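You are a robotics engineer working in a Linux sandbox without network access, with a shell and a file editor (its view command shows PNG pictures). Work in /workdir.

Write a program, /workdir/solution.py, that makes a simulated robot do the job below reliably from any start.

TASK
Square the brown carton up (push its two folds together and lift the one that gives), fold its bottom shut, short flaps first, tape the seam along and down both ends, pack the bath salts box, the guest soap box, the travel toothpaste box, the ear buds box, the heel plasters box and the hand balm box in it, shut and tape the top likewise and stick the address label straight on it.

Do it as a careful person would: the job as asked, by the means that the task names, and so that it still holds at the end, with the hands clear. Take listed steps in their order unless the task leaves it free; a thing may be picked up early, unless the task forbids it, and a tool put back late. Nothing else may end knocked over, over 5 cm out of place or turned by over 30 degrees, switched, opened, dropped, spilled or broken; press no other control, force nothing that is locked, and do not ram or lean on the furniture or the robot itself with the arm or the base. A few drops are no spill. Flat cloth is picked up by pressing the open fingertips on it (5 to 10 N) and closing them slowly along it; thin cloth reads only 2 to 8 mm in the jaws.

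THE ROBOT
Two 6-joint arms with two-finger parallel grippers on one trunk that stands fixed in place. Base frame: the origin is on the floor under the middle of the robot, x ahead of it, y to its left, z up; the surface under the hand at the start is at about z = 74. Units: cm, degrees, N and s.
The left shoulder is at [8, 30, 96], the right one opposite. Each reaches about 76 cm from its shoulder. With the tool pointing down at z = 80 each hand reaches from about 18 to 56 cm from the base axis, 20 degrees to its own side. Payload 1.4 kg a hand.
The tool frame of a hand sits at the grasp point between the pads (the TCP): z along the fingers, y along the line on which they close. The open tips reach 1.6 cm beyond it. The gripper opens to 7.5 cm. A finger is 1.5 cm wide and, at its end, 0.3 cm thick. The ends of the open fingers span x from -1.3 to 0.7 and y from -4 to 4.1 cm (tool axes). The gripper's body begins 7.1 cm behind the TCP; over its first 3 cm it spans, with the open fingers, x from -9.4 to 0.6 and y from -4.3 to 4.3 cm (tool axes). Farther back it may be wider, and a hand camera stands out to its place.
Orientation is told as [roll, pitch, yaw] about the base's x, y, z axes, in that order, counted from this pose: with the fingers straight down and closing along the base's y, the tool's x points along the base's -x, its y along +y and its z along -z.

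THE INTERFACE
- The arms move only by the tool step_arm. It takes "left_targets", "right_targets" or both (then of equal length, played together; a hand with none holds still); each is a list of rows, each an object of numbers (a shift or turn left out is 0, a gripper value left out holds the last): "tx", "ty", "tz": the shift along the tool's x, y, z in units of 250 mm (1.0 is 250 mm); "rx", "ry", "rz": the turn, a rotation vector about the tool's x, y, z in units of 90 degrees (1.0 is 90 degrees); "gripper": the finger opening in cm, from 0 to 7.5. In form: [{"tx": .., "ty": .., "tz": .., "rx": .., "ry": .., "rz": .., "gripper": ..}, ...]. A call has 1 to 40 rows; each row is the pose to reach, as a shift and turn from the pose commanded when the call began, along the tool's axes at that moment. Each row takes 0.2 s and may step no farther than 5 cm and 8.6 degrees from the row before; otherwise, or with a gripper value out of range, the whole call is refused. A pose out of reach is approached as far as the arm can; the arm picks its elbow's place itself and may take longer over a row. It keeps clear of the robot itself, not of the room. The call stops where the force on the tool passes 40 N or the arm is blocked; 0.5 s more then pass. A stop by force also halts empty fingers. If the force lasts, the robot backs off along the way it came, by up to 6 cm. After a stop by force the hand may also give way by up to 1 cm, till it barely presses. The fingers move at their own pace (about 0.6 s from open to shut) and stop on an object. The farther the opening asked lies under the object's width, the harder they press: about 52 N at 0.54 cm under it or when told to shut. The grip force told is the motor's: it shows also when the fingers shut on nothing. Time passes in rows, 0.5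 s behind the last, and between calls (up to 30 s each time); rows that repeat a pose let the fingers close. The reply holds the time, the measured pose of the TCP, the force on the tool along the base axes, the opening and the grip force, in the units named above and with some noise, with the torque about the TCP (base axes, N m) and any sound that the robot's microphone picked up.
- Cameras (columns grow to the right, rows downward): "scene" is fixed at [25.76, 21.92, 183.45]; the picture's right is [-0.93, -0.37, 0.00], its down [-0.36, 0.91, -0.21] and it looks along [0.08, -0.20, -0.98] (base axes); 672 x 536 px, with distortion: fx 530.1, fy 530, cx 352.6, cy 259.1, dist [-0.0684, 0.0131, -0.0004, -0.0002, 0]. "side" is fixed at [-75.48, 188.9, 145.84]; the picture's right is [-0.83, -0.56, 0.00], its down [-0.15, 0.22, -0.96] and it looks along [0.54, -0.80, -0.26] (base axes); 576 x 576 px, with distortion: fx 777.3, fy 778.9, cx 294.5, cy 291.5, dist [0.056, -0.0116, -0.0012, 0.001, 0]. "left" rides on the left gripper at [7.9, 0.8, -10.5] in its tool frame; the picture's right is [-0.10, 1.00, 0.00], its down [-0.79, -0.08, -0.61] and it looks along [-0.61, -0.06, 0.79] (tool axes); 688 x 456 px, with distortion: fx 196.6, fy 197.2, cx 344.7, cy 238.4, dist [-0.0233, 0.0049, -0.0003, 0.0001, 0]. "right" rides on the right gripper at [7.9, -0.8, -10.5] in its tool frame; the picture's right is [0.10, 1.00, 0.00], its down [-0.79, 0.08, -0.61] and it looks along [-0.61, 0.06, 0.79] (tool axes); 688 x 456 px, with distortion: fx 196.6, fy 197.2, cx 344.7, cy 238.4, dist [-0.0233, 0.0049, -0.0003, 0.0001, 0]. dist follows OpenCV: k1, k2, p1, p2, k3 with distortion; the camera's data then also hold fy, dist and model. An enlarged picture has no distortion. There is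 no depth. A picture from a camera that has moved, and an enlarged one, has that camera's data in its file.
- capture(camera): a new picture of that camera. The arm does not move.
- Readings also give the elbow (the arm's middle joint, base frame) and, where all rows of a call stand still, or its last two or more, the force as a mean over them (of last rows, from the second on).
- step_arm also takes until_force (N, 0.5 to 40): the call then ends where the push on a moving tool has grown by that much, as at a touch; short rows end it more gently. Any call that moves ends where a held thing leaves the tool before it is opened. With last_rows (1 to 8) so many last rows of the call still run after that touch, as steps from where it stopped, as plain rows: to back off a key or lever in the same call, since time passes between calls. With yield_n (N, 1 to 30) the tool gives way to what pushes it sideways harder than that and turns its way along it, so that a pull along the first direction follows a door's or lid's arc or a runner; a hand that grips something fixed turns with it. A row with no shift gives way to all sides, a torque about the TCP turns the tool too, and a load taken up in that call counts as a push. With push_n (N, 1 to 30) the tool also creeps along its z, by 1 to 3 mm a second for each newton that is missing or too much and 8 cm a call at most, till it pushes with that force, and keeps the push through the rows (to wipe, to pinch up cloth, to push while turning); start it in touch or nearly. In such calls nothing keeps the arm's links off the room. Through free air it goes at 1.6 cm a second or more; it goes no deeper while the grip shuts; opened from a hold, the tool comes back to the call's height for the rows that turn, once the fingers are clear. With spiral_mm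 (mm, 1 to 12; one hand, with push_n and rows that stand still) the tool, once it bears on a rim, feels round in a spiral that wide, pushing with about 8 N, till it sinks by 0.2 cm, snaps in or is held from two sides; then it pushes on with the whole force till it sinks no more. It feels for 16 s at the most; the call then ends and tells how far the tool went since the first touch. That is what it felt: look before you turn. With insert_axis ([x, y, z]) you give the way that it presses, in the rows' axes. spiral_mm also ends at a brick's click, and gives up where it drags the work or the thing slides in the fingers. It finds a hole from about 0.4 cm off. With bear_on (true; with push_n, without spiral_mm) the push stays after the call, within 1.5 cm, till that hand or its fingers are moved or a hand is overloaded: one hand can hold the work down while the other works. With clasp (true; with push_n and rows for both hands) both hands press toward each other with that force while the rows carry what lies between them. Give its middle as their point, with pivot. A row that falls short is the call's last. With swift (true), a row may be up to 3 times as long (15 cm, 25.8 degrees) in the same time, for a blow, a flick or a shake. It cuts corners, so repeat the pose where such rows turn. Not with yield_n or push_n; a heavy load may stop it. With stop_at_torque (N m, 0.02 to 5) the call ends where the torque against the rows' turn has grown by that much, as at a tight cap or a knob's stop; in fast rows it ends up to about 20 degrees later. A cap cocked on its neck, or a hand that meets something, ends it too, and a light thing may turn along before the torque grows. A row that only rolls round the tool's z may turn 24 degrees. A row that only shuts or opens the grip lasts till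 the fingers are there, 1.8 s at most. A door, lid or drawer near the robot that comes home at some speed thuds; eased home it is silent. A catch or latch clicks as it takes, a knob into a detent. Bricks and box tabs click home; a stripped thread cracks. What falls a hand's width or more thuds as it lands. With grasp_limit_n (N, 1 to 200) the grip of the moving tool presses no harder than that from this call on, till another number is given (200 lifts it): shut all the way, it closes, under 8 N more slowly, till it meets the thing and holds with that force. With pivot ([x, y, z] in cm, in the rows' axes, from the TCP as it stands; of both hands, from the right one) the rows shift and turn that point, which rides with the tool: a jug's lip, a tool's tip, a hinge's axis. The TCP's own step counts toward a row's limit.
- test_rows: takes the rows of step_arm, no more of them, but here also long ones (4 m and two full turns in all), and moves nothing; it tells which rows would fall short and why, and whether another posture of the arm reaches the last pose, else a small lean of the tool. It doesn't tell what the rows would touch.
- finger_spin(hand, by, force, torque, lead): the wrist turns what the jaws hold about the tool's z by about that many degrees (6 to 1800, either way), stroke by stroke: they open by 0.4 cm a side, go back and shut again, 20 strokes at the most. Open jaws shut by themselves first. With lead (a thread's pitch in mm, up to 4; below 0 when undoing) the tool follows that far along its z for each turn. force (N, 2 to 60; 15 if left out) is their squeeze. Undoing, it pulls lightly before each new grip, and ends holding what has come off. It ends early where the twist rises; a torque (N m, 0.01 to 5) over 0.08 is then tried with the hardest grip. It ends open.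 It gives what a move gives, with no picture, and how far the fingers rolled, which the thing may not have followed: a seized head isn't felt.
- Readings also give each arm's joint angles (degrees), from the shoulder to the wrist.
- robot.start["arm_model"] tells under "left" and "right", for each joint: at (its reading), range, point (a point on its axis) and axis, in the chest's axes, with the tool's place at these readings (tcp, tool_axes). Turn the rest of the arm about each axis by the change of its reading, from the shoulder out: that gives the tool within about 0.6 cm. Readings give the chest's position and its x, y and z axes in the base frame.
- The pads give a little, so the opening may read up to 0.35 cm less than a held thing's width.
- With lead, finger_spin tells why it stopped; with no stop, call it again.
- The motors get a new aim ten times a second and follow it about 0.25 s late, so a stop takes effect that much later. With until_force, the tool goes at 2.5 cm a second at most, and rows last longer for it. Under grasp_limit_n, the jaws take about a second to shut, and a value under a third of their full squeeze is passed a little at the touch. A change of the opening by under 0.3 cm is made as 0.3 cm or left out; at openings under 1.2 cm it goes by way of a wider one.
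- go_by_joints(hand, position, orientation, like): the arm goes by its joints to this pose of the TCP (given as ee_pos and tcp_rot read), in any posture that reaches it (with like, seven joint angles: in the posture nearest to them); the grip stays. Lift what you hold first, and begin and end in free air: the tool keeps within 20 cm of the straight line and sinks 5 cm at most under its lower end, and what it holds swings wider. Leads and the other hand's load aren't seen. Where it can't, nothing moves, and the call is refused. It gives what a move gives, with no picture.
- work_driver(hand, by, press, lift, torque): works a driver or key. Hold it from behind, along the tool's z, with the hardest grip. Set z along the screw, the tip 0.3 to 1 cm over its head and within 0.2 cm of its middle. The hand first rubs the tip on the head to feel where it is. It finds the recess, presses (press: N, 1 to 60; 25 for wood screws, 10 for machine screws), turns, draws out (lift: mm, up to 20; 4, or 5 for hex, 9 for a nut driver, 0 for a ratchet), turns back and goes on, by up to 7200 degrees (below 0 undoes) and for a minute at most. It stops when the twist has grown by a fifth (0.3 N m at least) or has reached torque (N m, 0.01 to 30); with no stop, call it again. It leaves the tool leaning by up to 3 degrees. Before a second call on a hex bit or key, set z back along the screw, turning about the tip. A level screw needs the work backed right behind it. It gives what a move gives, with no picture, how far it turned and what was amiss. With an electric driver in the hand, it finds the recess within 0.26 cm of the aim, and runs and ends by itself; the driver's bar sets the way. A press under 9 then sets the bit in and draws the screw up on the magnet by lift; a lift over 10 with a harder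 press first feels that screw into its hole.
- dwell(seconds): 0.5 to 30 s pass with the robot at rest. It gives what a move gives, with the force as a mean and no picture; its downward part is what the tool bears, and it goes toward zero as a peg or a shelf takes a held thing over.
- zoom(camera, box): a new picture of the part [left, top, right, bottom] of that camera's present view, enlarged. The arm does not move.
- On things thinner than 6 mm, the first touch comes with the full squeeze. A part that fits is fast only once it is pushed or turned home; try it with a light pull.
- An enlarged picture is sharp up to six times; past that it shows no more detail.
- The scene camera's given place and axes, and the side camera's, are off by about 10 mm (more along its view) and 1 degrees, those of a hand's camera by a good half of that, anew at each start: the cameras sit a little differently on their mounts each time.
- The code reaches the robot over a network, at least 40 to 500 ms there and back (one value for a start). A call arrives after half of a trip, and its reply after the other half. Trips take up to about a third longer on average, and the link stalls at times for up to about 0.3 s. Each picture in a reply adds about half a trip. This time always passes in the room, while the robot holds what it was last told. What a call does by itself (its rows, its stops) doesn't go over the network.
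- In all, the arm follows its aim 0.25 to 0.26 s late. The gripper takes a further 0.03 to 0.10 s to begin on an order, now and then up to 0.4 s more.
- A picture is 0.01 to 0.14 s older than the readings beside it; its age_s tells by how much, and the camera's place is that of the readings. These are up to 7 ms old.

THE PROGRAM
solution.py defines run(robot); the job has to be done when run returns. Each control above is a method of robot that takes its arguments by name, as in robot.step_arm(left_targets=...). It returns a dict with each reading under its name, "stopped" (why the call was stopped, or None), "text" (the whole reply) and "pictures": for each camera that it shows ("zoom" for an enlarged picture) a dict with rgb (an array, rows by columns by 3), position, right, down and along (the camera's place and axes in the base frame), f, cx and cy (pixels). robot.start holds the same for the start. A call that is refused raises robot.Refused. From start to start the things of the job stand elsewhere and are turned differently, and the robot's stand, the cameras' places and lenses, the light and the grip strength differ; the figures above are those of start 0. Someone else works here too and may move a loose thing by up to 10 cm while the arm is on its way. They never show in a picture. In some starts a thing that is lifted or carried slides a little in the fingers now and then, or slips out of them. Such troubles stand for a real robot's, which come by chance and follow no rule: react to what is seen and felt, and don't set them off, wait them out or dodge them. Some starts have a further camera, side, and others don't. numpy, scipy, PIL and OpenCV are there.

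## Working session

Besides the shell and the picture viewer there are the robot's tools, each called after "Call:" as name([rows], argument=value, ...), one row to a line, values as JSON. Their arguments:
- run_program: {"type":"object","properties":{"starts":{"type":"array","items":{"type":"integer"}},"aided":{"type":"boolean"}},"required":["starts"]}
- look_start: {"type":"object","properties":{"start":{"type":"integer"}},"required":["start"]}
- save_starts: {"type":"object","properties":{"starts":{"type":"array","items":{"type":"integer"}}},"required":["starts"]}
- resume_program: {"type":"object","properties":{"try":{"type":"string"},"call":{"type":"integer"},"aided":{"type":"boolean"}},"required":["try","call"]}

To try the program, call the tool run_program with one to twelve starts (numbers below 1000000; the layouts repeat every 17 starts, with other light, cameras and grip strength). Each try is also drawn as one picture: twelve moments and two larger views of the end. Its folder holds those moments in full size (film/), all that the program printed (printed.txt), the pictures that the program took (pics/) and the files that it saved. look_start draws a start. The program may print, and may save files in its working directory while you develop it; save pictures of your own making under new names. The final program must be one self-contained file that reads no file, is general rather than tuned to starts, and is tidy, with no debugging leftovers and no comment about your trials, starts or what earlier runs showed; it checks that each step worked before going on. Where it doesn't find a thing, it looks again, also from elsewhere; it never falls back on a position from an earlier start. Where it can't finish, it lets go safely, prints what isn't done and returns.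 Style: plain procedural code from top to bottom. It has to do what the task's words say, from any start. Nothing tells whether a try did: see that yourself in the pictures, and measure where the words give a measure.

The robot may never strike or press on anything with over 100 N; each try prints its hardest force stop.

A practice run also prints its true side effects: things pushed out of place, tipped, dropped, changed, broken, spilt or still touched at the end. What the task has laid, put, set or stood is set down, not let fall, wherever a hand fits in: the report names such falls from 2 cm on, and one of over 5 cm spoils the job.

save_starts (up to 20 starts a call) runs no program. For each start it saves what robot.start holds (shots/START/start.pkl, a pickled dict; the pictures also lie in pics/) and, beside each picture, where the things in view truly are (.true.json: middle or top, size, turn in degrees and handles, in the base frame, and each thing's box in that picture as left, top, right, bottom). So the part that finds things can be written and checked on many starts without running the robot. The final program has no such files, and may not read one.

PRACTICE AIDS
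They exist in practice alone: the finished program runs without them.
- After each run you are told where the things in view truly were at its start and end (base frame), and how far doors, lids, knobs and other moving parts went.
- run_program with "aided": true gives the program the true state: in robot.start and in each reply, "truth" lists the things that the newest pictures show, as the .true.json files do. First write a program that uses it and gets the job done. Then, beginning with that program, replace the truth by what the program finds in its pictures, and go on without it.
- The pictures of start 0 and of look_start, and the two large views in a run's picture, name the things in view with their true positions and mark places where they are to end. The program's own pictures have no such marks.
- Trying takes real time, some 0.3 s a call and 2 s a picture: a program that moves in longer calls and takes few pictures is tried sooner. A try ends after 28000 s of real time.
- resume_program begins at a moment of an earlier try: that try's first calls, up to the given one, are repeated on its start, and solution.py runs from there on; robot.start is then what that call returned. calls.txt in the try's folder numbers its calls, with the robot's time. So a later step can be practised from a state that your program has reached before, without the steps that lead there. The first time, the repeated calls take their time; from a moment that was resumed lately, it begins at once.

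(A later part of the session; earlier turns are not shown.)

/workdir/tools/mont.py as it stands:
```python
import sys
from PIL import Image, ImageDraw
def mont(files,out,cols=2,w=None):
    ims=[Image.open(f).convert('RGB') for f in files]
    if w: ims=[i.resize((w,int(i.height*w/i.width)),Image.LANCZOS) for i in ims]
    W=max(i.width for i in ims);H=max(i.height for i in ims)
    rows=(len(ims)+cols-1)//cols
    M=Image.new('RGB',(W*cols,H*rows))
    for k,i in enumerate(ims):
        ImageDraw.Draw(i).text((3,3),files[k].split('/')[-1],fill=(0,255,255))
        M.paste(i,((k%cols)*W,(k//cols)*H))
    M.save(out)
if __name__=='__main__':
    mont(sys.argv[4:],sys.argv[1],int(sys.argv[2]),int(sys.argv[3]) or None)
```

```bash
cd /workdir && cat src/shapes.py src/plan.py src/turn.py src/dev.py exp/e37.py build.py
```

```text
# ---------------------------------------------------------------- shapes and clearance

# Balls (x, y, z, radius) in the tool frame that cover a finger, y from its inner face, and the rest of the hand.
FINGER = np.array([
    (0.25, 0.15, 1.3, 0.3), (-0.6, 0.15, 1.3, 0.3), (0.2, 0.3, 0.2, 0.4), (-0.7, 0.3, 0.2, 0.4), (-1.6, 0.3, 0.2, 0.4),
    (0.1, 0.5, -1.2, 0.5), (-1.3, 0.5, -1.2, 0.5), (-2.7, 0.5, -1.2, 0.5), (-0.1, 0.8, -2.7, 0.75),
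    (-2.0, 0.8, -2.7, 0.75), (-3.8, 0.8, -2.7, 0.75), (-0.3, 1.2, -4.3, 1.0), (-2.6, 1.2, -4.3, 1.0),
    (-4.9, 1.2, -4.3, 1.0), (-0.4, 1.7, -6.2, 1.1), (-2.5, 1.7, -6.2, 1.1), (-4.6, 1.7, -6.2, 1.1),
    (-6.6, 1.7, -6.0, 1.1), (-8.6, 1.7, -6.5, 1.1)])
PALM = np.array(
    [(x, y, -8.3, 1.3) for x in (-8.3, -5.7, -3.1, -0.5) for y in (-3.3, -1.1, 1.1, 3.3)]
    + [(-4.4, 0, -11.5, 3.0), (-4.4, 0, -14.5, 3.0), (-8.2, 0, -10.4, 1.8), (-4.4, 0, -18.0, 4.2)]
    + [(x, 0, -12.6, 0.8) for x in (-0.5, 1.0, 2.5, 4.0, 5.5, 7.0)] + [(8.5, 0, -12.1, 2.0)])
TIP = vec(-0.2, 0, 1.6)


def moved(balls, pose):
    centres = pose[0][..., None, :] + balls[:, :3] @ transposed(pose[1])
    return np.concatenate([centres, np.broadcast_to(balls[:, 3:], centres.shape[:-1] + (1,))], -1)


def hand_balls(opening, behind=9.0):
    """Balls of the hand in its own frame, with only those of the fingers that lie behind a given z."""
    finger = FINGER[FINGER[:, 2] < behind] + (0, opening / 2, 0, 0)
    return np.vstack([finger, finger * (1, -1, 1, 1), PALM])


def arm_balls(hand, q):
    (shoulder, elbow, bend, wrist, centre, _), _ = arm_chain(hand, q)
    links = ((0.8 * shoulder + 0.2 * elbow, elbow, 4, 4.5), (elbow, bend, 1, 6.0), (elbow, elbow, 1, 7.5), (bend, wrist, 5, 4.2), (wrist, centre, 2, 4.2))
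    centres = np.stack([a + (b - a) * (k + 1) / n for a, b, n, _ in links for k in range(n)], -2)
    radii = np.array([[r] for _, _, n, r in links for _ in range(n)])
    return np.concatenate([centres, np.broadcast_to(radii, centres.shape[:-1] + (1,))], -1)


def body_balls(hand, pose, local):
    """Balls of the whole arm, from those that ride with its tool."""
    return np.concatenate([moved(local, pose), arm_balls(hand, joints_at(hand, pose))], -2)


def block(centre, half, R=np.eye(3)):
    return np.asarray(centre, float), R, np.asarray(half, float)


def blocks_at(pose, blocks):
    return [(*compose(pose, one), one[2]) for one in blocks]


def clearance(balls, blocks):
    """The least distance between some balls and some blocks."""
    least = np.full(balls.shape[:-2], 99.0)
    points = balls[..., :3].reshape(-1, 3)
    low, high = points.min(0, initial=999), points.max(0, initial=-999)
    for centre, R, half in blocks:
        if (abs(centre - (low + high) / 2) < abs(R) @ half + (high - low) / 2 + 9).all():
            x, y, z = abs(R.T @ (points - centre).T) - half[:, None]
            outside = np.sqrt(np.maximum(x, 0) ** 2 + np.maximum(y, 0) ** 2 + np.maximum(z, 0) ** 2)
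            distance = outside + np.minimum(np.maximum(x, np.maximum(y, z)), 0)
            least = np.minimum(least, (distance.reshape(balls.shape[:-1]) - balls[..., 3]).min(-1))
    return least


def apart(a, b):
    """The least distance between two sets of balls."""
    p, q = a[..., :3], b[..., :3]
    squares = (p * p).sum(-1)[..., None] + (q * q).sum(-1)[..., None, :] - 2 * p @ transposed(q)
    return (np.sqrt(np.maximum(squares, 0)) - a[..., 3:] - b[..., None, :, 3]).min((-1, -2))


TABLE_TOP = block((70, 0, TABLE - 5), (55, 90, 5))
STAND = block((0, 0, 86.3), (18.5, 42.5, 3.2))
MAST = block((-2.5, 0, 125), (4, 4, 40))

# The carton's frame: x to its right wall, y to its front wall, z to its top. Its shear is 90 when square.
WALL = 0.35
LONG, WIDE, HIGH = 11.35, 7.85, 5.05
FLAP = 7.55
SHORT_FACES, LONG_FACES = ("left", "right"), ("back", "front")
ENDS = {"top": 1.0, "bottom": -1.0}


def wall_frame(face, shear=90.0):
    """A wall's middle and its outward normal in the carton's frame."""
    c, s = cos_sin(shear)
    sign = 1.0 if face in ("right", "front") else -1.0
    if face in SHORT_FACES:
        return sign * (LONG - WALL / 2) * X, sign * vec(s, c, 0)
    return sign * (WIDE - WALL / 2) * vec(-c, s, 0), sign * Y


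def flap_frame(face, end, angle, shear=90.0):
    """A flap's pose in the carton's frame: x along its hinge, y to its free edge, z out of its outer face."""
    middle, out = wall_frame(face, shear)
    up = ENDS[end] * Z
    c, s = cos_sin(vec(angle))
    edge, normal = c * up - s * out, c * out + s * up
    return middle + up * (HIGH - WALL * (face in SHORT_FACES)), axes_of(np.cross(edge, normal), edge, normal)


def flap_block(face, end, angle, shear=90.0):
    hinge, axes = flap_frame(face, end, angle, shear)
    return block(hinge + axes[:, 1] * FLAP / 2, (7.2 if face in SHORT_FACES else 10.7, FLAP / 2, WALL / 2), axes)


def carton_parts(flaps, shear=90.0):
    """Blocks of the walls and of each flap; flaps maps (face, end) to an angle from the wall's line."""
    parts = {"walls": []}
    for face in SHORT_FACES + LONG_FACES:
        middle, out = wall_frame(face, shear)
        half = (WIDE, HIGH - WALL, WALL / 2) if face in SHORT_FACES else (LONG, HIGH, WALL / 2)
        parts["walls"].append(block(middle, half, axes_of(np.cross(Z, out), Z, out)))
        for end in ENDS:
            parts[face, end] = [flap_block(face, end, flaps.get((face, end), 0.0), shear)]
    return parts


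CARTON_PARTS = tuple(carton_parts({}))


def note_carton(pose, shear=90.0):
    S.pose["carton"], S.shear = pose[:2], shear
    for name, blocks in carton_parts(S.flaps, shear).items():
        S.blocks[name] = blocks_at(pose, blocks)


def standing(x, y, heading, end):
    """The carton's pose when it stands with this end up: on its open top flaps, or on its shut bottom."""
    along, top = toward(heading), ENDS[end] * Z
    return vec(x, y, TABLE + HIGH + (WALL / 2 if end == "top" else FLAP)), axes_of(along, np.cross(top, along), top)


# ---------------------------------------------------------------- planning

PARK = {hand: (vec(15, 58 * SIDE[hand], 100), aim(70 * SIDE[hand], 30)) for hand in HANDS}
JOINT_SWEEP = np.array([1.0, 1.0, 0.8, 0.45, 0.35, 0.25])


def orientations():
    """Tool axes spread evenly over all that do not point upward."""
    rings = [(heading, lean) for lean in range(0, 85, 12)
             for heading in np.linspace(0, 360, 1 + int(30 * cos_sin(lean)[1]), endpoint=False)]
    return np.array([aim(heading, lean, heading + np.arange(0, 360, 15.0)) for heading, lean in rings]).reshape(-1, 3, 3)


ORIENTATIONS = orientations()


def room(*without):
    """The blocks of everything that stands about, but for the things named."""
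    return [TABLE_TOP, STAND, MAST] + [one for name, blocks in S.blocks.items() if name not in without for one in blocks]


def riding(hand, opening=None):
    """The balls of a hand and of what it carries, in its own frame."""
    return np.vstack([hand_balls(gap(hand) if opening is None else opening), S.carried.get(hand, np.zeros((0, 4)))])


def margin(hand, pose, local, blocks, neighbour=None):
    """How much room poses leave: to the joints' ends (a cm for six degrees), to blocks and to other balls."""
    result = np.array(slack(hand, pose) / 6)
    fine = result > 0
    if fine.any():
        balls = body_balls(hand, [np.broadcast_to(pose[0], fine.shape + (3,))[fine],
                                  np.broadcast_to(pose[1], fine.shape + (3, 3))[fine]], local)
        free = clearance(balls, blocks)
        if neighbour is not None:
            free = np.minimum(free, apart(balls, neighbour) - 1.0)
        result[fine] = np.minimum(result[fine], free)
    return np.where(fine, result, result - 5)


def smoothest(hand, stages):
    """From options (poses and their margins) for each stage of a move, the series that has room and turns least."""
    cost, last, trail = None, None, []
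    for poses, margins in stages:
        own = np.maximum(2.0 - margins, 0) ** 2 + 20 * np.maximum(0.3 - margins, 0)
        kept = np.argsort(own)[:1500]
        q = joints_at(hand, pick(poses, kept))[:, 3:] / 30
        before = None
        if last is None:
            cost = own[kept]
        else:
            way = (q * q).sum(1)[:, None] + (last * last).sum(1) - 2 * q @ last.T
            total = cost + way + way ** 2
            before = total.argmin(1)
            cost = total.min(1) + own[kept]
        trail.append((kept, before))
        last = q
    k, chosen = cost.argmin(), []
    for kept, before in reversed(trail):
        chosen.insert(0, kept[k])
        k = None if before is None else before[k]
    return [pick(poses, k) for (poses, _), k in zip(stages, chosen)], min(m[k] for (_, m), k in zip(stages, chosen))


def route(a, b, clear):
    """Joint angles that lead from a to b through free air."""
    def passable(p, q):
        return clear(np.linspace(p, q, 2 + int(abs((q - p) * JOINT_SWEEP).sum() / 2.5))[1:]).all()

    def link(tree, q):
        ranked = sorted(tree, key=lambda path: abs(np.diff(path + [q], axis=0) * JOINT_SWEEP).sum())
        return next((path + [q] for path in ranked[:6] if passable(path[-1], q)), None)

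    if passable(a, b):
        return [b]
    rng = np.random.default_rng(0)
    trees = [[[a]], [[b]]]
    for spread in (5, 8, 12, 16, 20, 25, 25, 25):
        samples = a + (b - a) * rng.uniform(-0.1, 1.1, (80, 1)) + rng.normal(0, spread, (80, 6)) / np.sqrt(JOINT_SWEEP)
        samples = np.clip(samples, JOINT_LOW + 4, JOINT_HIGH - 4)
        for q in samples[clear(samples)]:
            links = [link(tree, q) for tree in trees]
            if all(links):
                return links[0][1:] + links[1][-2::-1]
            for tree, path in zip(trees, links):
                tree += [path] if path else []
    raise Trouble("the arm finds no free way")


def go(hand, pose, without=(), wanted=2.0):
    """Go to a pose by the joints, keeping clear of the room and of the other arm."""
    if slack(hand, pose) < -2:
        raise Trouble("a place is out of reach")
    blocks, local = room(*without), riding(hand)
    neighbour = body_balls(other(hand), where(other(hand)), riding(other(hand)))
    ends = np.array([joints_at(hand, aimed(hand)), joints_at(hand, pose)])

    def distance(q):
        balls = body_balls(hand, pose_at(hand, q), local)
        return np.minimum(clearance(balls, blocks), apart(balls, neighbour) - 1.0)

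    def clear(q):
        near_ends = at_ends + 0.04 * abs((q[:, None] - ends) * JOINT_SWEEP).sum(-1)
        return distance(q) >= np.minimum(wanted, near_ends.min(1))

    at_ends = distance(ends) - 0.3
    corners = [ends[0]] + route(*ends, clear)
    path = [pose_at(hand, q) for a, b in zip(corners, corners[1:]) for q in np.linspace(a, b, 2 + int(abs(b - a).max() / 4))[1:]]
    if not move(**{hand: path[:-1] + [pose]}, step=4.0, swing=7.5):
        raise Trouble("the arm met something on its way")


def park(*hands):
    for hand in hands:
        go(hand, PARK[hand])


def lift(by, *hands, step=2.0):
    return move(**{hand: [shifted(aimed(hand)[:2], by)] for hand in hands}, step=step)


# ---------------------------------------------------------------- turning the carton over

CLASP, CLASP_SPREAD = 9.0, 5.0


def carton_blocks(pose):
    return blocks_at(pose, [one for blocks in carton_parts(S.flaps, S.shear).values() for one in blocks])


def lowest(pose):
    return min(centre[2] - abs(R[2]) @ half for centre, R, half in carton_blocks(pose))


def tumble(start, angle, place):
    """The carton's poses as it is turned about the line through its long walls, just clear of the table, to a place."""
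    poses = []
    for t in np.linspace(0, 1, 1 + round(abs(angle) / 15)):
        pose = start[0] + t * (place - start[0]) * (1, 1, 0), start[1] @ turn(Y, t * angle)
        poses.append(shifted(pose, (TABLE + 2.0 * (0 < t < 1) - lowest(pose)) * Z))
    return poses


def clasp_spot(pose, face):
    middle, out = wall_frame(face, S.shear)
    return point_of(pose, middle + 0.7 * out + S.pivot * Z), pose[1] @ out


def plan_clasp(poses):
    """Both hands' poses that hold the turning carton by its long walls, and their least margin.

    The right hand turns it with two fingertips, the left one's shut fingers are its pivot."""
    faces, blocks = faces_for_hands(LONG_FACES), room(*CARTON_PARTS)
    stages = [touches("left", *clasp_spot(pose, faces["left"]), carton_blocks(pose), blocks, None) for pose in poses[::3]]
    margins = np.minimum.reduce([margins for _, margins in stages])
    axes = stages[0][0][1]
    R = axes[np.argmax(np.minimum(margins, 2.5) - axes[:, :, 2] @ outward(faces["left"]))]
    left = [(clasp_spot(pose, faces["left"])[0] - R @ TIP_BALL, R) for pose in poses]
    plans = []
    for angle in range(0, 360, 30):
        closing, inward = turn(Y, angle) @ X, -wall_frame(faces["right"])[1]
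        local = tool(turn(closing, np.arange(-50.0, 51, 10)) @ inward, closing)
        plans.append(smoothest("right", [touches("right", *clasp_spot(pose, faces["right"]), carton_blocks(pose), blocks, None,
                                                 pose[1] @ local, CLASP_SPREAD) for pose in poses]))
    right, least = max(plans, key=lambda plan: plan[1])
    return {"left": left, "right": right}, min(least, margins.max())


def turn_carton(angle, place):
    faces = faces_for_hands(LONG_FACES)
    poses = tumble(S.pose["carton"], angle, place)
    paths, least = plan_clasp(poses)
    print("clasp", least, desc("left", paths["left"][0]), *[desc("right", p) for p in paths["right"][::3]])
    out = {hand: outward(faces[hand]) for hand in HANDS}
    fingers(left=0, right=CLASP_SPREAD)
    for hand in HANDS:
        go(hand, shifted(paths[hand][0], 2.5 * out[hand]))
    move(**{hand: paths[hand][:1] for hand in HANDS}, step=0.8)
    pressed = {hand: [with_tip(pose, -CLASP * out[hand] + 0.6 * Z) for pose in paths[hand]] for hand in HANDS}
    move(**{hand: pressed[hand][:1] for hand in HANDS}, step=0.6); fl('clasped')
    for k in range(1, len(poses), 3):
        move(**{hand: pressed[hand][k:k+3] for hand in HANDS}, step=1.0, swing=5.0); snap(f't{k}', poses[k][0], 50); fl(k)
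    move(**{hand: [shifted(pressed[hand][-1], -0.5 * Z), paths[hand][-1], shifted(paths[hand][-1], 2.5 * out[hand])] for hand in HANDS}, step=0.8)
    note_carton(poses[-1], S.shear)


# ---------------------------------------------------------------- DEV harness
import pickle, os, traceback, time
from PIL import Image
np.set_printoptions(precision=2, suppress=True, linewidth=200, legacy="1.25")
cs = cos_sin


class Counter:
    def __init__(self, robot, n=0):
        self._r = robot; self.n = n; self.start = robot.start; self.Refused = robot.Refused
        self.truth = {}
        self._t(robot.start)

    def _t(self, r):
        if r.get("truth"):
            self.truth = {k: t for k, t in self.truth.items() if "now" not in t}
        for t in r.get("truth") or []:
            self.truth[t["name"]] = t

    def __getattr__(self, name):
        f = getattr(self._r, name)
        def call(**k):
            try:
                r = f(**k)
            finally:
                self.n += 1
            self._t(r)
            for key in r:
                if "sound" in key or "heard" in key: print(f"  [call {self.n} {key}: {r[key]}]")
            if r.get("stopped"):
                print(f"  [call {self.n} {name}: {r['stopped'][:110]}]")
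            for l in r.get("text", "").split("\n"):
                if name != "test_rows" and any(w in l for w in ("short", "clear of", "reach")): print(f"  [call {self.n} text: {l[:250]}]")
            return r
        return call


def checkpoint(name):
    d = {k: v for k, v in S.__dict__.items() if k != "robot"}
    d["now"] = {k: v for k, v in S.now.items() if k != "pictures"}
    pickle.dump((S.robot.n, d), open(f"ck_{name}.pkl", "wb"))
    print(f"== checkpoint {name} at call {S.robot.n} t={S.now['clock']}")


def dev_begin(robot, resume=None):
    if resume:
        n, d = pickle.loads(resume)
        S.__dict__.update(d)
        S.robot = Counter(robot, n)
        for k in ('carried', 'pose', 'blocks', 'flaps'): S.__dict__.setdefault(k, {})
        S.__dict__.setdefault('lead', {h: np.zeros(6) for h in HANDS})
        S.load = {h: l for h, l in S.__dict__.get('load', {}).items() if l[0]}
    else:
        begin(Counter(robot)); S.flaps = {}


def show(tag="", hands=HANDS):
    for h in hands:
        p, R = where(h); a = aimed(h)
        print(f"{S.robot.n} {tag} {h[0]} tip={(p + R @ TIP).round(1)} lag={(a[0] - p).round(1)} F={force(h).round(0)} gap={gap(h)}".replace("  ", " "))


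def project_dev(pic, P):
    A = np.array([pic["right"], pic["down"], pic["along"]])
    c = (np.atleast_2d(P) - pic["position"]) @ A.T
    x = c[:, :2] / c[:, 2:]
    if "dist" in pic:
        r2 = (x ** 2).sum(1, keepdims=True)
        x = x * (1 + pic["dist"][0] * r2 + pic["dist"][1] * r2 ** 2)
    return x * pic["f"] + [pic["cx"], pic["cy"]]


def snap(name, centre=None, size=40, cams=("scene", "side")):
    """Save enlarged pictures round a point."""
    ims = []
    for cam in cams:
        if cam in ("left", "right"):
            ims.append(S.robot.capture(camera=cam)["pictures"][cam]["rgb"]); continue
        if cam not in S.cams:
            continue
        c = S.cams[cam]
        u = project_dev(c, centre)[0]
        w = size / np.linalg.norm(np.array(centre) - c["position"]) * c["f"] / 2
        H, W = c["shape"]
        u = np.clip(u, [w, w * 0.8], [W - w, H - w * 0.8])
        box = [int(max(0, u[0] - w)), int(max(0, u[1] - w * 0.8)), int(min(W, u[0] + w)), int(min(H, u[1] + w * 0.8))]
        ims.append(S.robot.zoom(camera=cam, box=box)["pictures"]["zoom"]["rgb"])
    ims = [cv2.resize(i, (int(i.shape[1] * 480 / i.shape[0]), 480), interpolation=cv2.INTER_AREA) for i in ims]
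    Image.fromarray(np.hstack(ims)).save(f"s_{name}.png")


def dev_cams(robot):
    S.cams = {k: dict({a: b for a, b in p.items() if a != "rgb"}, shape=p["rgb"].shape[:2]) for k, p in robot.start["pictures"].items() if k in ("scene", "side")}


def close_up(name, hand, point, size):
    """Enlarged hand camera picture round a point."""
    c = S.robot.capture(camera=hand)["pictures"][hand]
    u = project_dev(c, point)[0]
    w = size / np.linalg.norm(np.array(point) - c["position"]) * c["f"] / 2
    H, W = c["rgb"].shape[:2]
    box = [int(max(0, u[0] - w)), int(max(0, u[1] - w * 0.75)), int(min(W, u[0] + w)), int(min(H, u[1] + w * 0.75))]
    try:
        z = S.robot.zoom(camera=hand, box=box)["pictures"]["zoom"]
    except Exception as e:
        print("zoom failed", box, e); z = c
    Image.fromarray(z["rgb"]).save(f"s_{name}.png")
    return z


def theta():
    T = S.robot.truth
    for k, t in T.items():
        if k.endswith("left wall") or k.endswith("right wall"): return t["now"]
        if k.endswith("back wall"): return round(180 - t["now"], 1)


DEV_FLAW = {5: {'left': [-0.37, 0.13, 0.82, -1.18, -1.64, -0.31, 1.19, -0.23, -1.32, -0.06, -0.0, 0.06, 0.01, -0.23, 0.19, 0.16, -0.29, -0.09], 'right': [-0.0, -0.76, 1.48, -2.72, 0.21, -0.03, -0.72, 0.24, -0.02, 0.11, -0.7, -0.03, -0.35, 0.16, 0.3, -0.46, -0.4, -0.0]}, 3: {'left': [-0.04, 1.27, -0.53, -0.17, -0.16, 4.14, -0.69, 0.56, 1.04, -0.71, -0.46, 0.21, -0.27, -0.14, 0.3, -0.04, -0.35, -0.01], 'right': [0.4, -0.1, 1.24, -0.88, 0.87, 7.08, -1.11, 0.29, 1.06, 0.18, -0.32, 0.37, 0.14, -0.72, 0.14, -0.07, -0.9, 0.1]}, 9: {'left': [-0.42, -0.06, 0.19, -1.52, -2.53, -2.87, -0.1, -0.01, -0.28, 0.16, 0.13, -0.23, -0.69, -0.29, -0.0, 0.26, -0.51, -0.1], 'right': [0.34, 0.07, 0.73, -1.53, 1.29, -1.33, 1.68, 0.33, -1.1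, -0.52, 0.34, -0.24, -0.14, 0.26, 0.32, -0.21, -0.09, 0.08]}}


def dev_flaw(n):
    S.flaw = {h: np.array(DEV_FLAW[n][h]) for h in HANDS}


def fl(tag=''):
    c = S.robot.truth.get('brown carton', {})
    print(S.robot.n, tag, " ".join("".join(w[0] for w in k.split()[2:]) + f"={t['now']:.0f}" for k, t in sorted(S.robot.truth.items()) if 'now' in t and abs(t['now']) > 0.7), c.get('centre'), c.get('yaw'), c.get('tilt'))


def true_carton(refresh=True, tag=None):
    if refresh:
        S.robot.truth = {}
        for c in list(S.cams) + (list(HANDS) if refresh == 2 else []): S.robot.capture(camera=c)
    T = S.robot.truth; A = []; B = []; th = theta() or S.shear
    if 'brown carton' in T: A.append(wall_frame('front', th)[0]); B.append(T['brown carton']['centre'])
    for w in SHORT_FACES + LONG_FACES:
        if f'brown carton {w} wall' in T: A.append(wall_frame(w, th)[0]); B.append(T[f'brown carton {w} wall']['centre'])
        for e in ENDS:
            t = T.get(f'brown carton {w} {e} flap')
            if t: A.append(flap_frame(w, e, 0, th)[0]); B.append(t['pivot']); S.flaps[w, e] = t['now']
    if 'brown carton inside' in T: A.append(vec(0, 0, -4.5)); B.append(T['brown carton inside']['top'])
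    A = np.array(A); B = np.array(B)
    R = Rotation.align_vectors(B - B.mean(0), A - A.mean(0))[0].as_matrix()
    O = B.mean(0) - R @ A.mean(0)
    note_carton((O, R), th)
    if tag is not None:
        print(f"{S.robot.n} C {tag} O={O.round(1)} hd={heading_of(R[:, 0]):.0f} e3={R[:,2].round(2)} th={th:.0f} err={abs(A @ R.T + O - B).max():.1f} " +
              " ".join(k[0][0] + k[1][0] + f"={a:.0f}" for k, a in sorted(S.flaps.items()) if abs(a) > 0.7))
    return O, R


def true_things():
    for name, t in S.robot.truth.items():
        if name.endswith(' box'):
            S.pose[name] = np.array(t['centre']), turn(Z, t['yaw']); S.blocks[name] = blocks_at(S.pose[name], [block((0, 0, 0), np.array(t['size']) / 2)])
        if name == 'address label':
            S.pose['label'] = np.array(t['centre']), turn(Z, t['yaw']); S.blocks['feeder'] = blocks_at(S.pose['label'], [block((0, 1.5, -3.75), (7, 8, 3.9))])


def desc(hand, P):
    z = P[1][:, 2]
    return f"(hd {heading_of(z):.0f} lean {np.degrees(np.arccos(-z[2])):.0f} q {joints_at(hand, P)[3:].round(0)})"


def gt(tag=''):
    """roller place in seam coordinates, by the readings and by the truth"""
    t = seam_direction(); o = roller_spot(None, 0, 0); B = np.array([t, np.cross(Z, t), Z])
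    G = compose(where('right'), invert(GUN_GRIPS['reversed']))
    beta = np.degrees(np.arctan2(-G[1][:, 0] @ t, -G[1][2, 0]))
    g = S.robot.truth.get('red tape gun'); c = S.robot.truth.get('brown carton', {})
    print(S.robot.n, tag, 'roller', (B @ (point_of(G, ROLLER) - o)).round(1), f'b={beta:.0f}', 'C', c.get('centre'), c.get('yaw'))
def main():
    note_carton(standing(48.8,-7.4,-25,'bottom') , 87)
    turned=(vec(46,-50,76.9), turn(Z,62.0))
    lay_gun(GUN_GRIPS['reversed'], turned); park('right')
    true_carton(tag='start'); true_things()
    for S.pivot in (1,3):
        turn_carton(-90, vec(50,-6,0)); true_carton(tag='turned')
    park('left','right'); true_carton(tag='upright'); snap('z',S.pose['carton'][0],40)
    checkpoint('upright')
#!/usr/bin/env python3
"""build.py exp.py [checkpoint.pkl] -> solution.py (dev build)"""
import sys, os, pickle, base64
parts = [p.strip() for p in open('src/ORDER').read().split()]
src = ''.join(open(f'src/{p}.py').read() for p in parts) + open('src/dev.py').read()
resume = 'None'
if len(sys.argv) > 2:
    raw = open(sys.argv[2], 'rb').read()
    n = pickle.loads(raw)[0]
    print('resume', os.path.dirname(sys.argv[2]), 'call', n)
    resume = f'__import__("base64").b64decode({base64.b64encode(raw)!r})'
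src += '\n\n' + open(sys.argv[1]).read()
src += f'''

def run(robot):
    resume = {resume}
    dev_begin(robot, resume)
    if not resume:
        dev_cams(robot)
    try:
        main()
    except Exception:
        traceback.print_exc(file=__import__("sys").stdout)
    checkpoint("end")
'''
open('solution.py', 'w').write(src)
compile(src, 'solution.py', 'exec')
```

```bash
cd /workdir && cat src/fold.py
```

```text
# ---------------------------------------------------------------- folding flaps

TIP_BALL = vec(-0.2, 0, 1.1)
FORK, SPREAD = 3.5, 6.5
BREAK_ANGLES = (0, 15, 30, 45, 60, 75, 90)
BREAK_REACH = (6.0, 6.0, 6.2, 6.3, 6.0, 5.6, 5.3)
INTO_PINCH, OVER_FLAP = -1.2 * Z, 3.0 * Z


def with_tip(pose, push, tip=TIP_BALL):
    """The same pose, pushing with the fingertips."""
    return placed(point_of(pose, tip), pose[1], tip, push)


def facing(face):
    pair = SHORT_FACES if face in SHORT_FACES else LONG_FACES
    return pair[face == pair[0]]


def outward(face):
    return S.pose["carton"][1] @ wall_frame(face, S.shear)[1]


def seam_direction():
    """The way that the tape runs: along the carton, from the robot's right to its left."""
    along = S.pose["carton"][1][:, 0]
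    return along * np.sign(along[1])


def faces_for_hands(pair):
    """The face of a pair that lies on each hand's side."""
    left = max(pair, key=lambda face: outward(face)[1])
    return {"left": left, "right": facing(left)}


def note_flaps(pair, end, angle):
    S.flaps.update({(face, end): angle for face in pair})
    note_carton(S.pose["carton"], S.shear)


def flap_spot(face, end, angle, reach=None):
    """Where the middle of the fingertips lies when they touch a flap's outer face, and that face's normal."""
    pose = compose(S.pose["carton"], flap_frame(face, end, angle, S.shear))
    reach = np.interp(angle, BREAK_ANGLES, BREAK_REACH) if reach is None else reach
    return point_of(pose, vec(0, reach, 0.6 + WALL / 2)), pose[1][:, 2]


def folded_with(face, end):
    """A flap and those that it comes to lie on."""
    return [(face, end)] + [(short, end) for short in SHORT_FACES if face in LONG_FACES]


def flap_blocks(face, end, angle):
    return blocks_at(S.pose["carton"], [flap_block(face, end, angle, S.shear)])


def touches(hand, spot, normal, touched, blocks, rival, R=ORIENTATIONS, opening=0.0):
    """All poses with the fingertips at a spot on some blocks' face, and their margins."""
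    R = R[R[:, :, 2] @ normal < -0.25]
    poses = spot - R @ TIP_BALL, R
    return poses, np.minimum(margin(hand, poses, hand_balls(opening, 1.0), blocks, rival),
                             3 * clearance(moved(hand_balls(opening, -1.0), poses), touched))


def ghost(spot, out):
    """Balls about where a hand will be that reaches for a spot from outside and above."""
    return np.array([(*(spot + d * unit(out + 1.5 * Z)), d / 3) for d in (1, 4, 8, 12)])


def push_flap(hand, face, end, path, tip, holding):
    """Fold a flap as hard as it takes, while the other hand backs the light carton."""
    helper, out = other(hand), outward(face)
    push, held = 4.0 if face in SHORT_FACES else 6.0, where(helper)[0]
    for pose, angle in zip(path[1:], BREAK_ANGLES[1:]):
        normal = flap_spot(face, end, angle)[1]
        for _ in range(4):
            move(**{hand: [with_tip(pose, -push * normal, tip)], helper: [with_tip(holding, push * (normal @ out) * out)]}, step=1.0)
            slid = (where(helper)[0] - held) @ out
            lag = (point_of(where(hand), tip) - point_of(pose, tip) - slid * out) @ normal + 0.08 * push
            push = np.clip(push + 1.8 * (lag - 0.4), 2.0, 18.0)
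            if lag < 1.0:
                break


def fork_tip(flip):
    return vec(-0.2, flip * (FORK / 2 + 0.15), 1.3)


def fork_options(hand, face, end, angle, flip, rival, leans):
    """Poses in which the open fingers straddle a flap at this angle and the outer one's pad bears on it, and their margins."""
    slant, lean = grid(range(-60, 61, 6), leans)
    c, s = cos_sin(slant)
    R = S.pose["carton"][1] @ flap_frame(face, end, lean)[1] @ tool(vec(s, -c, 0), flip * Z)
    spot, normal = flap_spot(face, end, angle)
    poses = spot - 0.3 * normal - R @ fork_tip(flip), R
    margins = margin(hand, poses, hand_balls(FORK), room(*folded_with(face, end)), rival)
    return poses, margins if angle else np.minimum(margins, slack(hand, shifted(poses, OVER_FLAP)) / 6 + 0.5)


def plan_fork(hand, face, end, rival, first=(0,), later=range(-40, 1, 8)):
    """The pinch of a flap, the poses that fold it with the outer finger, and their least margin."""
    plans = [smoothest(hand, [fork_options(hand, face, end, angle, flip, rival, later if angle else first) for angle in BREAK_ANGLES])
             for flip in (1, -1)]
    path, least = max(plans, key=lambda plan: plan[1])
    return shifted(path[0], (FORK / 2 - 0.15 - WALL / 2) * outward(face) + INTO_PINCH), path, least


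def fork_flap(hand, face, end, path, holding):
    """Let go of a pinched flap and fold it."""
    fingers(**{hand: FORK})
    move(**{hand: path[:1]}, step=1.0)
    push_flap(hand, face, end, path, fork_tip(np.sign(path[0][1][:, 1] @ outward(face))), holding)


def plan_short_breaks(end):
    """For each hand the pinch of its short flap and the poses that fold it, and the least margin."""
    faces = faces_for_hands(SHORT_FACES)
    rival = ghost(flap_spot(faces["right"], end, 0)[0], np.zeros(3))
    pinch, paths, margins = {}, {}, {}
    for hand in ("left", "right", "left"):
        pinch[hand], paths[hand], margins[hand] = plan_fork(hand, faces[hand], end, rival)
        rival = body_balls(hand, pinch[hand], hand_balls(0))
    return pinch, paths, min(margins.values())


def break_short_flaps(end):
    """Fold the short flaps for the first time, each while the other is pinched, which keeps the carton square."""
    faces = faces_for_hands(SHORT_FACES)
    note_carton(S.pose["carton"])
    pinch, paths, least = plan_short_breaks(end)
    print("break short", least.round(1), *[desc(h, paths[h][k]) for h in HANDS for k in (0, -1)])
    for hand in HANDS:
        go(hand, shifted(pinch[hand], OVER_FLAP - INTO_PINCH))
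    fingers(left=5, right=5)
    move([pinch["left"]], [pinch["right"]], step=1.0)
    for hand in HANDS:
        fingers(5, **{hand: 0 for hand in HANDS})
        fork_flap(hand, faces[hand], end, paths[hand], pinch[other(hand)])
        move(**{hand: paths[hand][:1:-1] + [pinch[hand]] * (hand == "left"), other(hand): [pinch[other(hand)]]}, step=1.5)
    fingers(left=FORK)
    lift(OVER_FLAP - INTO_PINCH, *HANDS)
    note_flaps(SHORT_FACES, end, 30.0)


OVERBEND = (-5, 30, 60, 90, 120, 148)


def plan_overbend(end):
    """For each hand the poses that press its short flap deep into the carton, and the least margin."""
    faces = faces_for_hands(SHORT_FACES)
    blocks = room(*[(face, end) for face in SHORT_FACES])
    rivals = [ghost(flap_spot(faces["right"], end, angle)[0], outward(faces["right"])) for angle in OVERBEND]
    paths, margins = {}, {}
    for hand in ("left", "right", "left"):
        face = faces[hand]
        paths[hand], margins[hand] = smoothest(hand, [
            touches(hand, *flap_spot(face, end, angle, 5.0 + 2 * (angle < 0)), flap_blocks(face, end, max(angle, 30)), blocks, rival)
            for angle, rival in zip(OVERBEND, rivals)])
        rivals = [body_balls(hand, pose, hand_balls(0, 1.0)) for pose in paths[hand]]
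    return paths, min(margins.values())


def overbend_short_flaps(end):
    """Press both short flaps in so far and so long that they spring back to about level."""
    faces = faces_for_hands(SHORT_FACES)
    paths, least = plan_overbend(end)
    print("overbend", least.round(1), *[desc(h, paths[h][k]) for h in HANDS for k in (0, -1)])
    fingers(left=0, right=0)
    for hand in HANDS:
        go(hand, paths[hand][0])
    move(**{hand: [with_tip(pose, -min(3, angle / 30) * flap_spot(faces[hand], end, angle)[1])
                   for pose, angle in zip(paths[hand], OVERBEND)] for hand in HANDS}, step=1.0)
    rest(20); fl("held")
    move(**{hand: paths[hand][:0:-1] for hand in HANDS}, step=1.5)
    note_flaps(SHORT_FACES, end, 90.0)


def side_touches(spot, normal, touched, blocks, rival):
    """The right hand touches a long side with both fingers, side by side, so that the carton cannot swivel."""
    R = aim(heading_of(seam_direction()) - 90, np.arange(30, 80, 5), np.zeros(10))
    return touches("right", spot, normal, touched, blocks, rival, R, SPREAD)


def plan_long_breaks(end):
    """The left hand's pinch and poses for the far flap, the right one's for the near flap and wall, and the least margin."""
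    faces = faces_for_hands(LONG_FACES)
    far, near = faces["left"], faces["right"]
    stop, out = flap_spot(near, end, 0, -0.8)
    pinch, far_path, least = plan_fork("left", far, end, ghost(stop, 3 * out))
    rival = body_balls("left", pinch, hand_balls(0))
    _, near_path, also = plan_fork("right", near, end, rival, (-16, -24, -32), (-16, -24, -32))
    blocks = room("walls", *folded_with(near, end))
    backing, third = smoothest("right", [side_touches(stop + d * out, out, room(), blocks, rival) for d in (2.5, 0)])
    return pinch, far_path, near_path, backing, min(least, also, third)


def break_long_flaps(end):
    """Fold each long flap down and hold it till its crease gives; they spring back about half way."""
    faces = faces_for_hands(LONG_FACES)
    pinch, far_path, near_path, backing, least = plan_long_breaks(end)
    print("break long", least.round(1), desc("left", pinch), desc("left", far_path[-1]), desc("right", near_path[0]), desc("right", near_path[-1]), desc("right", backing[1]))
    fingers(left=5, right=FORK)
    go("left", shifted(pinch, OVER_FLAP - INTO_PINCH))
    go("right", shifted(near_path[0], OVER_FLAP + outward(faces["right"])))
    move([pinch], [shifted(near_path[0], outward(faces["right"]))], step=1.0)
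    fingers(5, left=0)
    fork_flap("right", faces["right"], end, near_path, pinch)
    move([pinch], [with_tip(near_path[-1], -8 * Z)])
    rest(15)
    move(right=near_path[:0:-1], step=1.5); fl("back")
    note_flaps([faces["right"]], end, 53.0)
    fingers(right=SPREAD)
    go("right", backing[0])
    move(right=backing[1:], step=0.8)
    fork_flap("left", faces["left"], end, far_path[:5], backing[1])
    move([far_path[3], far_path[2], shifted(far_path[2], 4 * Z)], backing[::-1], step=1.5)
    note_flaps([faces["left"]], end, 37.0)


def drag_by_far_flap(end, target):
    """Pinch the far long flap and slide the carton to a pose."""
    start, far = S.pose["carton"], faces_for_hands(LONG_FACES)["left"]
    grips = compose(flap_frame(far, end, 0, S.shear), pinches(1.5))
    margins = np.minimum(margin("left", compose(start, grips), hand_balls(5), room((far, end))), slack("left", compose(target, grips)) / 6)
    grip = pick(grips, np.argmax(np.minimum(margins, slack("left", shifted(compose(start, grips), OVER_FLAP - INTO_PINCH)) / 6)))
    fingers(left=5)
    go("left", shifted(compose(start, grip), OVER_FLAP - INTO_PINCH))
    move([compose(start, grip)], step=1.0)
    fingers(5, left=0)
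    move([compose(between(start, target, t), grip) for t in np.linspace(0, 1, 5)], step=1.0, swing=3.0, hold=2)
    fingers(left=4)
    lift(OVER_FLAP - INTO_PINCH, "left")
    note_carton(target, S.shear)


def pinches(depth, alongs=(0.0,)):
    """Ways to pinch a flap, in its own frame: anywhere along it, slanted within its plane and either way round."""
    along, slant, flip = grid(alongs, range(-60, 61, 6), (1, -1))
    c, s = cos_sin(slant)
    return vec(along, FLAP - depth, 0), tool(vec(s, -c, 0), vec(0, 0, flip))


def carry_by_short_flaps(end, target):
    """Pinch both short flaps, set the carton down at a pose and pull it square."""
    faces = faces_for_hands(SHORT_FACES)
    start, grips, paths = S.pose["carton"], pinches(1.3), {}
    flaps = lambda hand, t: compose(between(start, target, t), flap_frame(faces[hand], end, 0, S.shear + t * (91 - S.shear)))
    for hand in HANDS:
        own = [one for name, blocks in carton_parts(S.flaps).items() if name != (faces[hand], end) for one in blocks]
        first = compose(flaps(hand, 0), grips)
        margins = np.minimum.reduce([margin(hand, first, hand_balls(5), room((faces[hand], end))), slack(hand, shifted(first, OVER_FLAP - INTO_PINCH)) / 6,
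                             margin(hand, compose(flaps(hand, 1), grips), hand_balls(3), room(*CARTON_PARTS) + blocks_at(target, own))])
        k = np.argmax(np.minimum(margins, 2.5) - abs(grips[1][:, 0, 2]))
        paths[hand] = [shifted(compose(flaps(hand, t), pick(grips, k)), 0.5 * Z * (0 < t < 1)) for t in np.linspace(0, 1, 7)]
    for hand in HANDS:
        go(hand, shifted(paths[hand][0], OVER_FLAP - INTO_PINCH))
    fingers(left=5, right=5)
    move(**{hand: paths[hand][:1] for hand in HANDS}, step=1.0)
    fingers(5, left=0, right=0)
    move(**paths, step=1.0, hold=2)
    fingers(left=4, right=4)
    lift(OVER_FLAP - INTO_PINCH, *HANDS)
    note_carton(target)
```

```bash
cd /workdir && cat src/tape.py; cat exp/e15.py; cat tools/last.sh; ls runs | tail -5
```

```text
# ---------------------------------------------------------------- the tape gun

# The gun's frame: x from the handle to the roll, y to the blade's side, z up as it lies.
ROLLER, ROLL, ROLLER_RADIUS = vec(14.17, -5.05, 0), vec(3.6, 0.9, 0), 1.2
GUN_WEIGHT, GUN_CENTRE = 4.3, vec(3, -0.5, 0)
GUN_BODY = np.array([(*(ROLL + 3.4 * toward(a) + z * Z), 2.0) for a in range(0, 360, 40) for z in (-1, 1)]
                    + [(x, -1.7, -0.6, 1.6) for x in (-14, -11.5, -9, -6.5, -4)])
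GUN_NOSE = np.array([(*(ROLLER + z * Z), ROLLER_RADIUS) for z in (-1.6, 0, 1.6)] + [(11.5, -3.2, -2, 1.2), (9.5, -2.2, -2, 1.6)])
GUN_BLOCKS = [block((-9, -1.7, -0.6), (6.4, 1.1, 1.6)), block(ROLL, (5.2, 5.2, 2.9)), block((12, -3.7, 0), (3.4, 2.6, 2.9))]


def gun_axes(travel, tilt):
    """The gun upright over its roller, its handle tilted ahead by an angle."""
    c, s = cos_sin(vec(tilt))
    return axes_of(-s * travel - c * Z, s * Z - c * travel, np.cross(Z, travel))


def roller_spot(end, along, down):
    """The roller's middle when it lies at a distance along the seam and below its place on top of the carton."""
    return S.pose["carton"][0] + along * seam_direction() + (HIGH + WALL / 2 + ROLLER_RADIUS - down) * Z


def holding_gun(grip, roller, axes):
    return compose((roller - axes @ ROLLER, axes), grip)


GUN_GRIPS = {"plain": (vec(-6, -1.7, -0.6), aim(0, 20)), "reversed": (vec(-6, -1.7, -0.6), aim(0, 10, 180))}


def note_gun(pose):
    S.pose["gun"], S.blocks["gun"] = pose, blocks_at(pose, GUN_BLOCKS)


def take_gun(grip):
    """Take the gun by its handle and raise it a little."""
    pose = compose(S.pose["gun"], grip)
    fingers(right=5.5)
    go("right", shifted(pose, -6 * pose[1][:, 2]))
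    move(right=[pose], step=1.0, hold=1)
    fingers(5, right=0)
    del S.blocks["gun"]
    S.carried["right"] = moved(np.vstack([GUN_BODY, GUN_NOSE]), invert(grip))
    S.load["right"] = GUN_WEIGHT, point_of(invert(grip), GUN_CENTRE)
    move(right=[shifted(pose, 2.5 * Z)], step=1.0)


def lay_gun(grip, target):
    pose = compose(target, grip)
    go("right", shifted(pose, 2.5 * Z))
    move(right=[pose], step=0.6)
    del S.load["right"], S.carried["right"]
    move(right=[pose], hold=1)
    fingers(right=5.5)
    move(right=[shifted(pose, -6 * pose[1][:, 2])])
    note_gun(target)


def straddle(along, lean):
    """The left hand's pose with a fingertip on each long flap."""
    R = aim(heading_of(-seam_direction()), lean)
    return roller_spot(None, along, ROLLER_RADIUS - 0.5) - R @ TIP_BALL, R


def rolling(along, down, tilt, push=np.zeros(3)):
    """The right hand's pose with the gun's roller at a place on the seam, where it exerts a force."""
    grip = GUN_GRIPS["reversed"]
    return placed(roller_spot(None, along, down), gun_axes(seam_direction(), tilt) @ grip[1], point_of(invert(grip), ROLLER), push)


END_WALL = LONG + ROLLER_RADIUS
LAST_WALL = ((9.5, 0, 30), (END_WALL + 1, -1, 55), (END_WALL, 7, 55), (END_WALL, 7, 35))


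def gun_and_arm(pose):
    local = np.vstack([hand_balls(2.2), moved(np.vstack([GUN_BODY, GUN_NOSE]), invert(GUN_GRIPS["reversed"]))])
    return body_balls("right", pose, local)


def plan_hold():
    """The left hand's pose that presses on the carton's top while the gun works on the last wall, and its margin."""
    rival = np.vstack([gun_and_arm(rolling(*stage)) for stage in LAST_WALL])
    heading, lean, along = grid(range(-130, -50, 10), (36, 46, 56), (-4, 0, 4))
    R = aim(heading, lean)
    poses = roller_spot(None, along[:, None], ROLLER_RADIUS - 0.5) + 5 * np.cross(seam_direction(), Z) - R @ TIP_BALL, R
    margins = margin("left", poses, hand_balls(0, 1.0), room(*CARTON_PARTS), rival)
    k = np.argmax(margins)
    return margins[k], pick(poses, k), along[k]


def hold_flaps_down(end):
    """Press both long flaps shut with the left hand, a finger on each."""
    pose, aside = straddle(6, 50), np.cross(seam_direction(), Z)
    fingers(left=7.5)
    go("left", shifted(pose, 7 * Z + 0.8 * aside))
    move([with_tip(shifted(pose, 3.5 * Z + 0.8 * aside), -4 * Z), with_tip(shifted(pose, 1.5 * Z), -10 * Z), with_tip(pose, -20 * Z)], step=0.7)
    note_flaps(LONG_FACES, end, 90.0)


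def tape_seam():
    """Roll tape up the first end wall, along the seam and down the last wall, and cut it there."""
    ahead, down = 6 * seam_direction(), -6 * Z
    go("right", rolling(-END_WALL - 2.5, 4.2, 10))
    move(right=[rolling(-END_WALL, 4.2, 10), rolling(-END_WALL, 4.2, 10, ahead)], step=0.6, hold=3); gt('press')
    move(right=[rolling(-END_WALL, 2.2, 10, ahead), rolling(-END_WALL, 2.2, 10)], step=0.6); gt('up')
    move(right=[rolling(-END_WALL - 0.5, -1, 10), rolling(-10.2, -1, 10), rolling(-10.2, 0, 10)], step=0.6, hold=1); gt('over')
    move(right=[rolling(-10.2, 0, 10, down), rolling(1, 0, 10, down)], step=0.6); gt('half')
    pose = straddle(6, 50)
    move([pose, shifted(pose, 3 * Z + 2 * seam_direction())], step=1.0)
    fingers(left=0)
    go("left", (vec(35, 35, 105), aim(-10, 30)))
    move(right=[rolling(9.5, 0, 30, down)], step=0.6); gt('9.5')
    checkpoint('top')
    last_wall()


def last_wall():
    ahead, down = 6 * seam_direction(), -6 * Z
    least, pose, *_ = plan_hold(); print('hold', least, _, desc('left', pose))
    go("left", shifted(pose, 3 * Z))
    move([pose, with_tip(pose, -22 * Z)], step=0.8)
    move(right=[rolling(9.5, 0, 30), rolling(10, -1, 35), rolling(END_WALL + 1, -1, 55), rolling(END_WALL + 1, 2.4, 55), rolling(END_WALL, 2.4, 55)], step=0.7); gt('wall')
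    move(right=[rolling(END_WALL, 2.4, 55, -ahead)], step=0.5, hold=1); gt('press')
    move(right=[rolling(END_WALL, 7.5, 55, -ahead)], step=0.5, hold=1); gt('down'); snap('a', roller_spot(None, 8, 3), 35)
    checkpoint('down')
    for tilt in (48, 41, 34, 27):
        move(right=[rolling(END_WALL, 7.5, tilt, -ahead)], step=0.5, hold=1); gt(tilt)
    move(right=[rolling(END_WALL + 1, 7.5, 27), rolling(END_WALL + 4, 5, 27), rolling(END_WALL + 2, -8, 20)], step=1.0); gt('off')
    move([pose, shifted(pose, 4 * Z)])
def square():
    C,u,v,G=frame(); A0=C-11*u
    zl=0.2
    RL=G@rpy(-30,-8,0)
    RRf=lambda tilt,lean: G@turn(X,tilt)@turn(Y,-lean)@TOOL_DOWN@turn(Z,-90)
    RR=RRf(15,10); print(RR@X)
    BACK=vec(-1.3,0,1.6)
    A=A0; B=A+22*u
    swing_to('left',tp(A-1.5*u+8*Z,RL)); swing_to('right',tp(B+16.5*u+8*Z,RR,tip=BACK))
    move([tp(A-1.5*u+3*Z,RL)],[tp(B+16.5*u+3*Z,RR,tip=BACK)])
    move([tp(A-1*u+zl*Z,RL,-3*Z),tp(A+zl*Z,RL,6*u-2*Z)],[tp(B+16.5*u+0.2*Z,RR,-2*Z,BACK),tp(B+15*u+0.3*Z,RR,-6*u,BACK)],step=0.7,hold=1); show()
    for th,F,sh,zl,tilt,Fz in ((0,10,0,.2,15,0),(9,12,0,.2,15,0),(9,22,0,.2,15,0),(15,18,0,.2,15,0),(25,12,0,.2,15,0),(35,8,0,.2,13,0),(50,6,0,.2,10,0),(65,5,0,.3,5,0),(85,4,0,.9,0,0),(90,4,7.5,.9,0,0),(105,4,7.5,.6,-5,2),(120,2,7.5,.6,-8,6)):
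        A=A0+sh*u; B=A+22*u
        deep=min(1.5,0.6+th/40)
        K=B+15*(cs(th)[0]*u+cs(th)[1]*Z)+0.9*Z+0.35*cs(th)[1]*u
        RR=RRf(tilt,10+min(th,70)*0.3)
        if th>60: RL=G@rpy(-30-(th-60)/3,-8,0)
        d=unit(A-K); c=BACK+deep*vec(-0.7,0,-1)
        L=tp(A+zl*Z-0.35*cs(th)[1]*u,RL,-F*d*[1,1,0]-2*Z*(th<60)); R_=tp(K,RR,F*d-Fz*Z,c)
        move([L],[R_],step=1); carton_truth(f'{th} {slack("right",R_):.0f} {(aimed("right")[0]-where("right")[0]).round(1)}')
    snap('a',B,50)
    checkpoint('press')
    move([tp(A+zl*Z+14*unit(Z-u),RL)]); carton_truth('alone')
    for th,Fz in ((130,7),(138,6),(125,4),(110,2),(95,1),(85,0)):
        K=B+15*(cs(th)[0]*u+cs(th)[1]*Z)+0.6*Z+0.35*cs(th)[1]*u
        move(right=[tp(K,RR,-Fz*Z,c)],step=1,hold=1); carton_truth(th)
    move(right=[tp(K+5*u+3*Z,RR,tip=c)]); carton_truth('free')
def main():
    dev_flaw(5)
    play({h:[S.sent[h]]*4 for h in HANDS},{'left':0,'right':0})
    square()
#!/bin/bash
# last.sh cols width pattern : montage of the last run's snapshots
P=$(ls -d /workdir/runs/* | sort -V | tail -1); python3 /workdir/tools/mont.py /workdir/tmp/a.png ${1:-2} ${2:-0} $(ls -tr $P/s_${3:-}*.png | sort -V)
047_start5
048_start5
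049_start5
050_start5
051_start5
```

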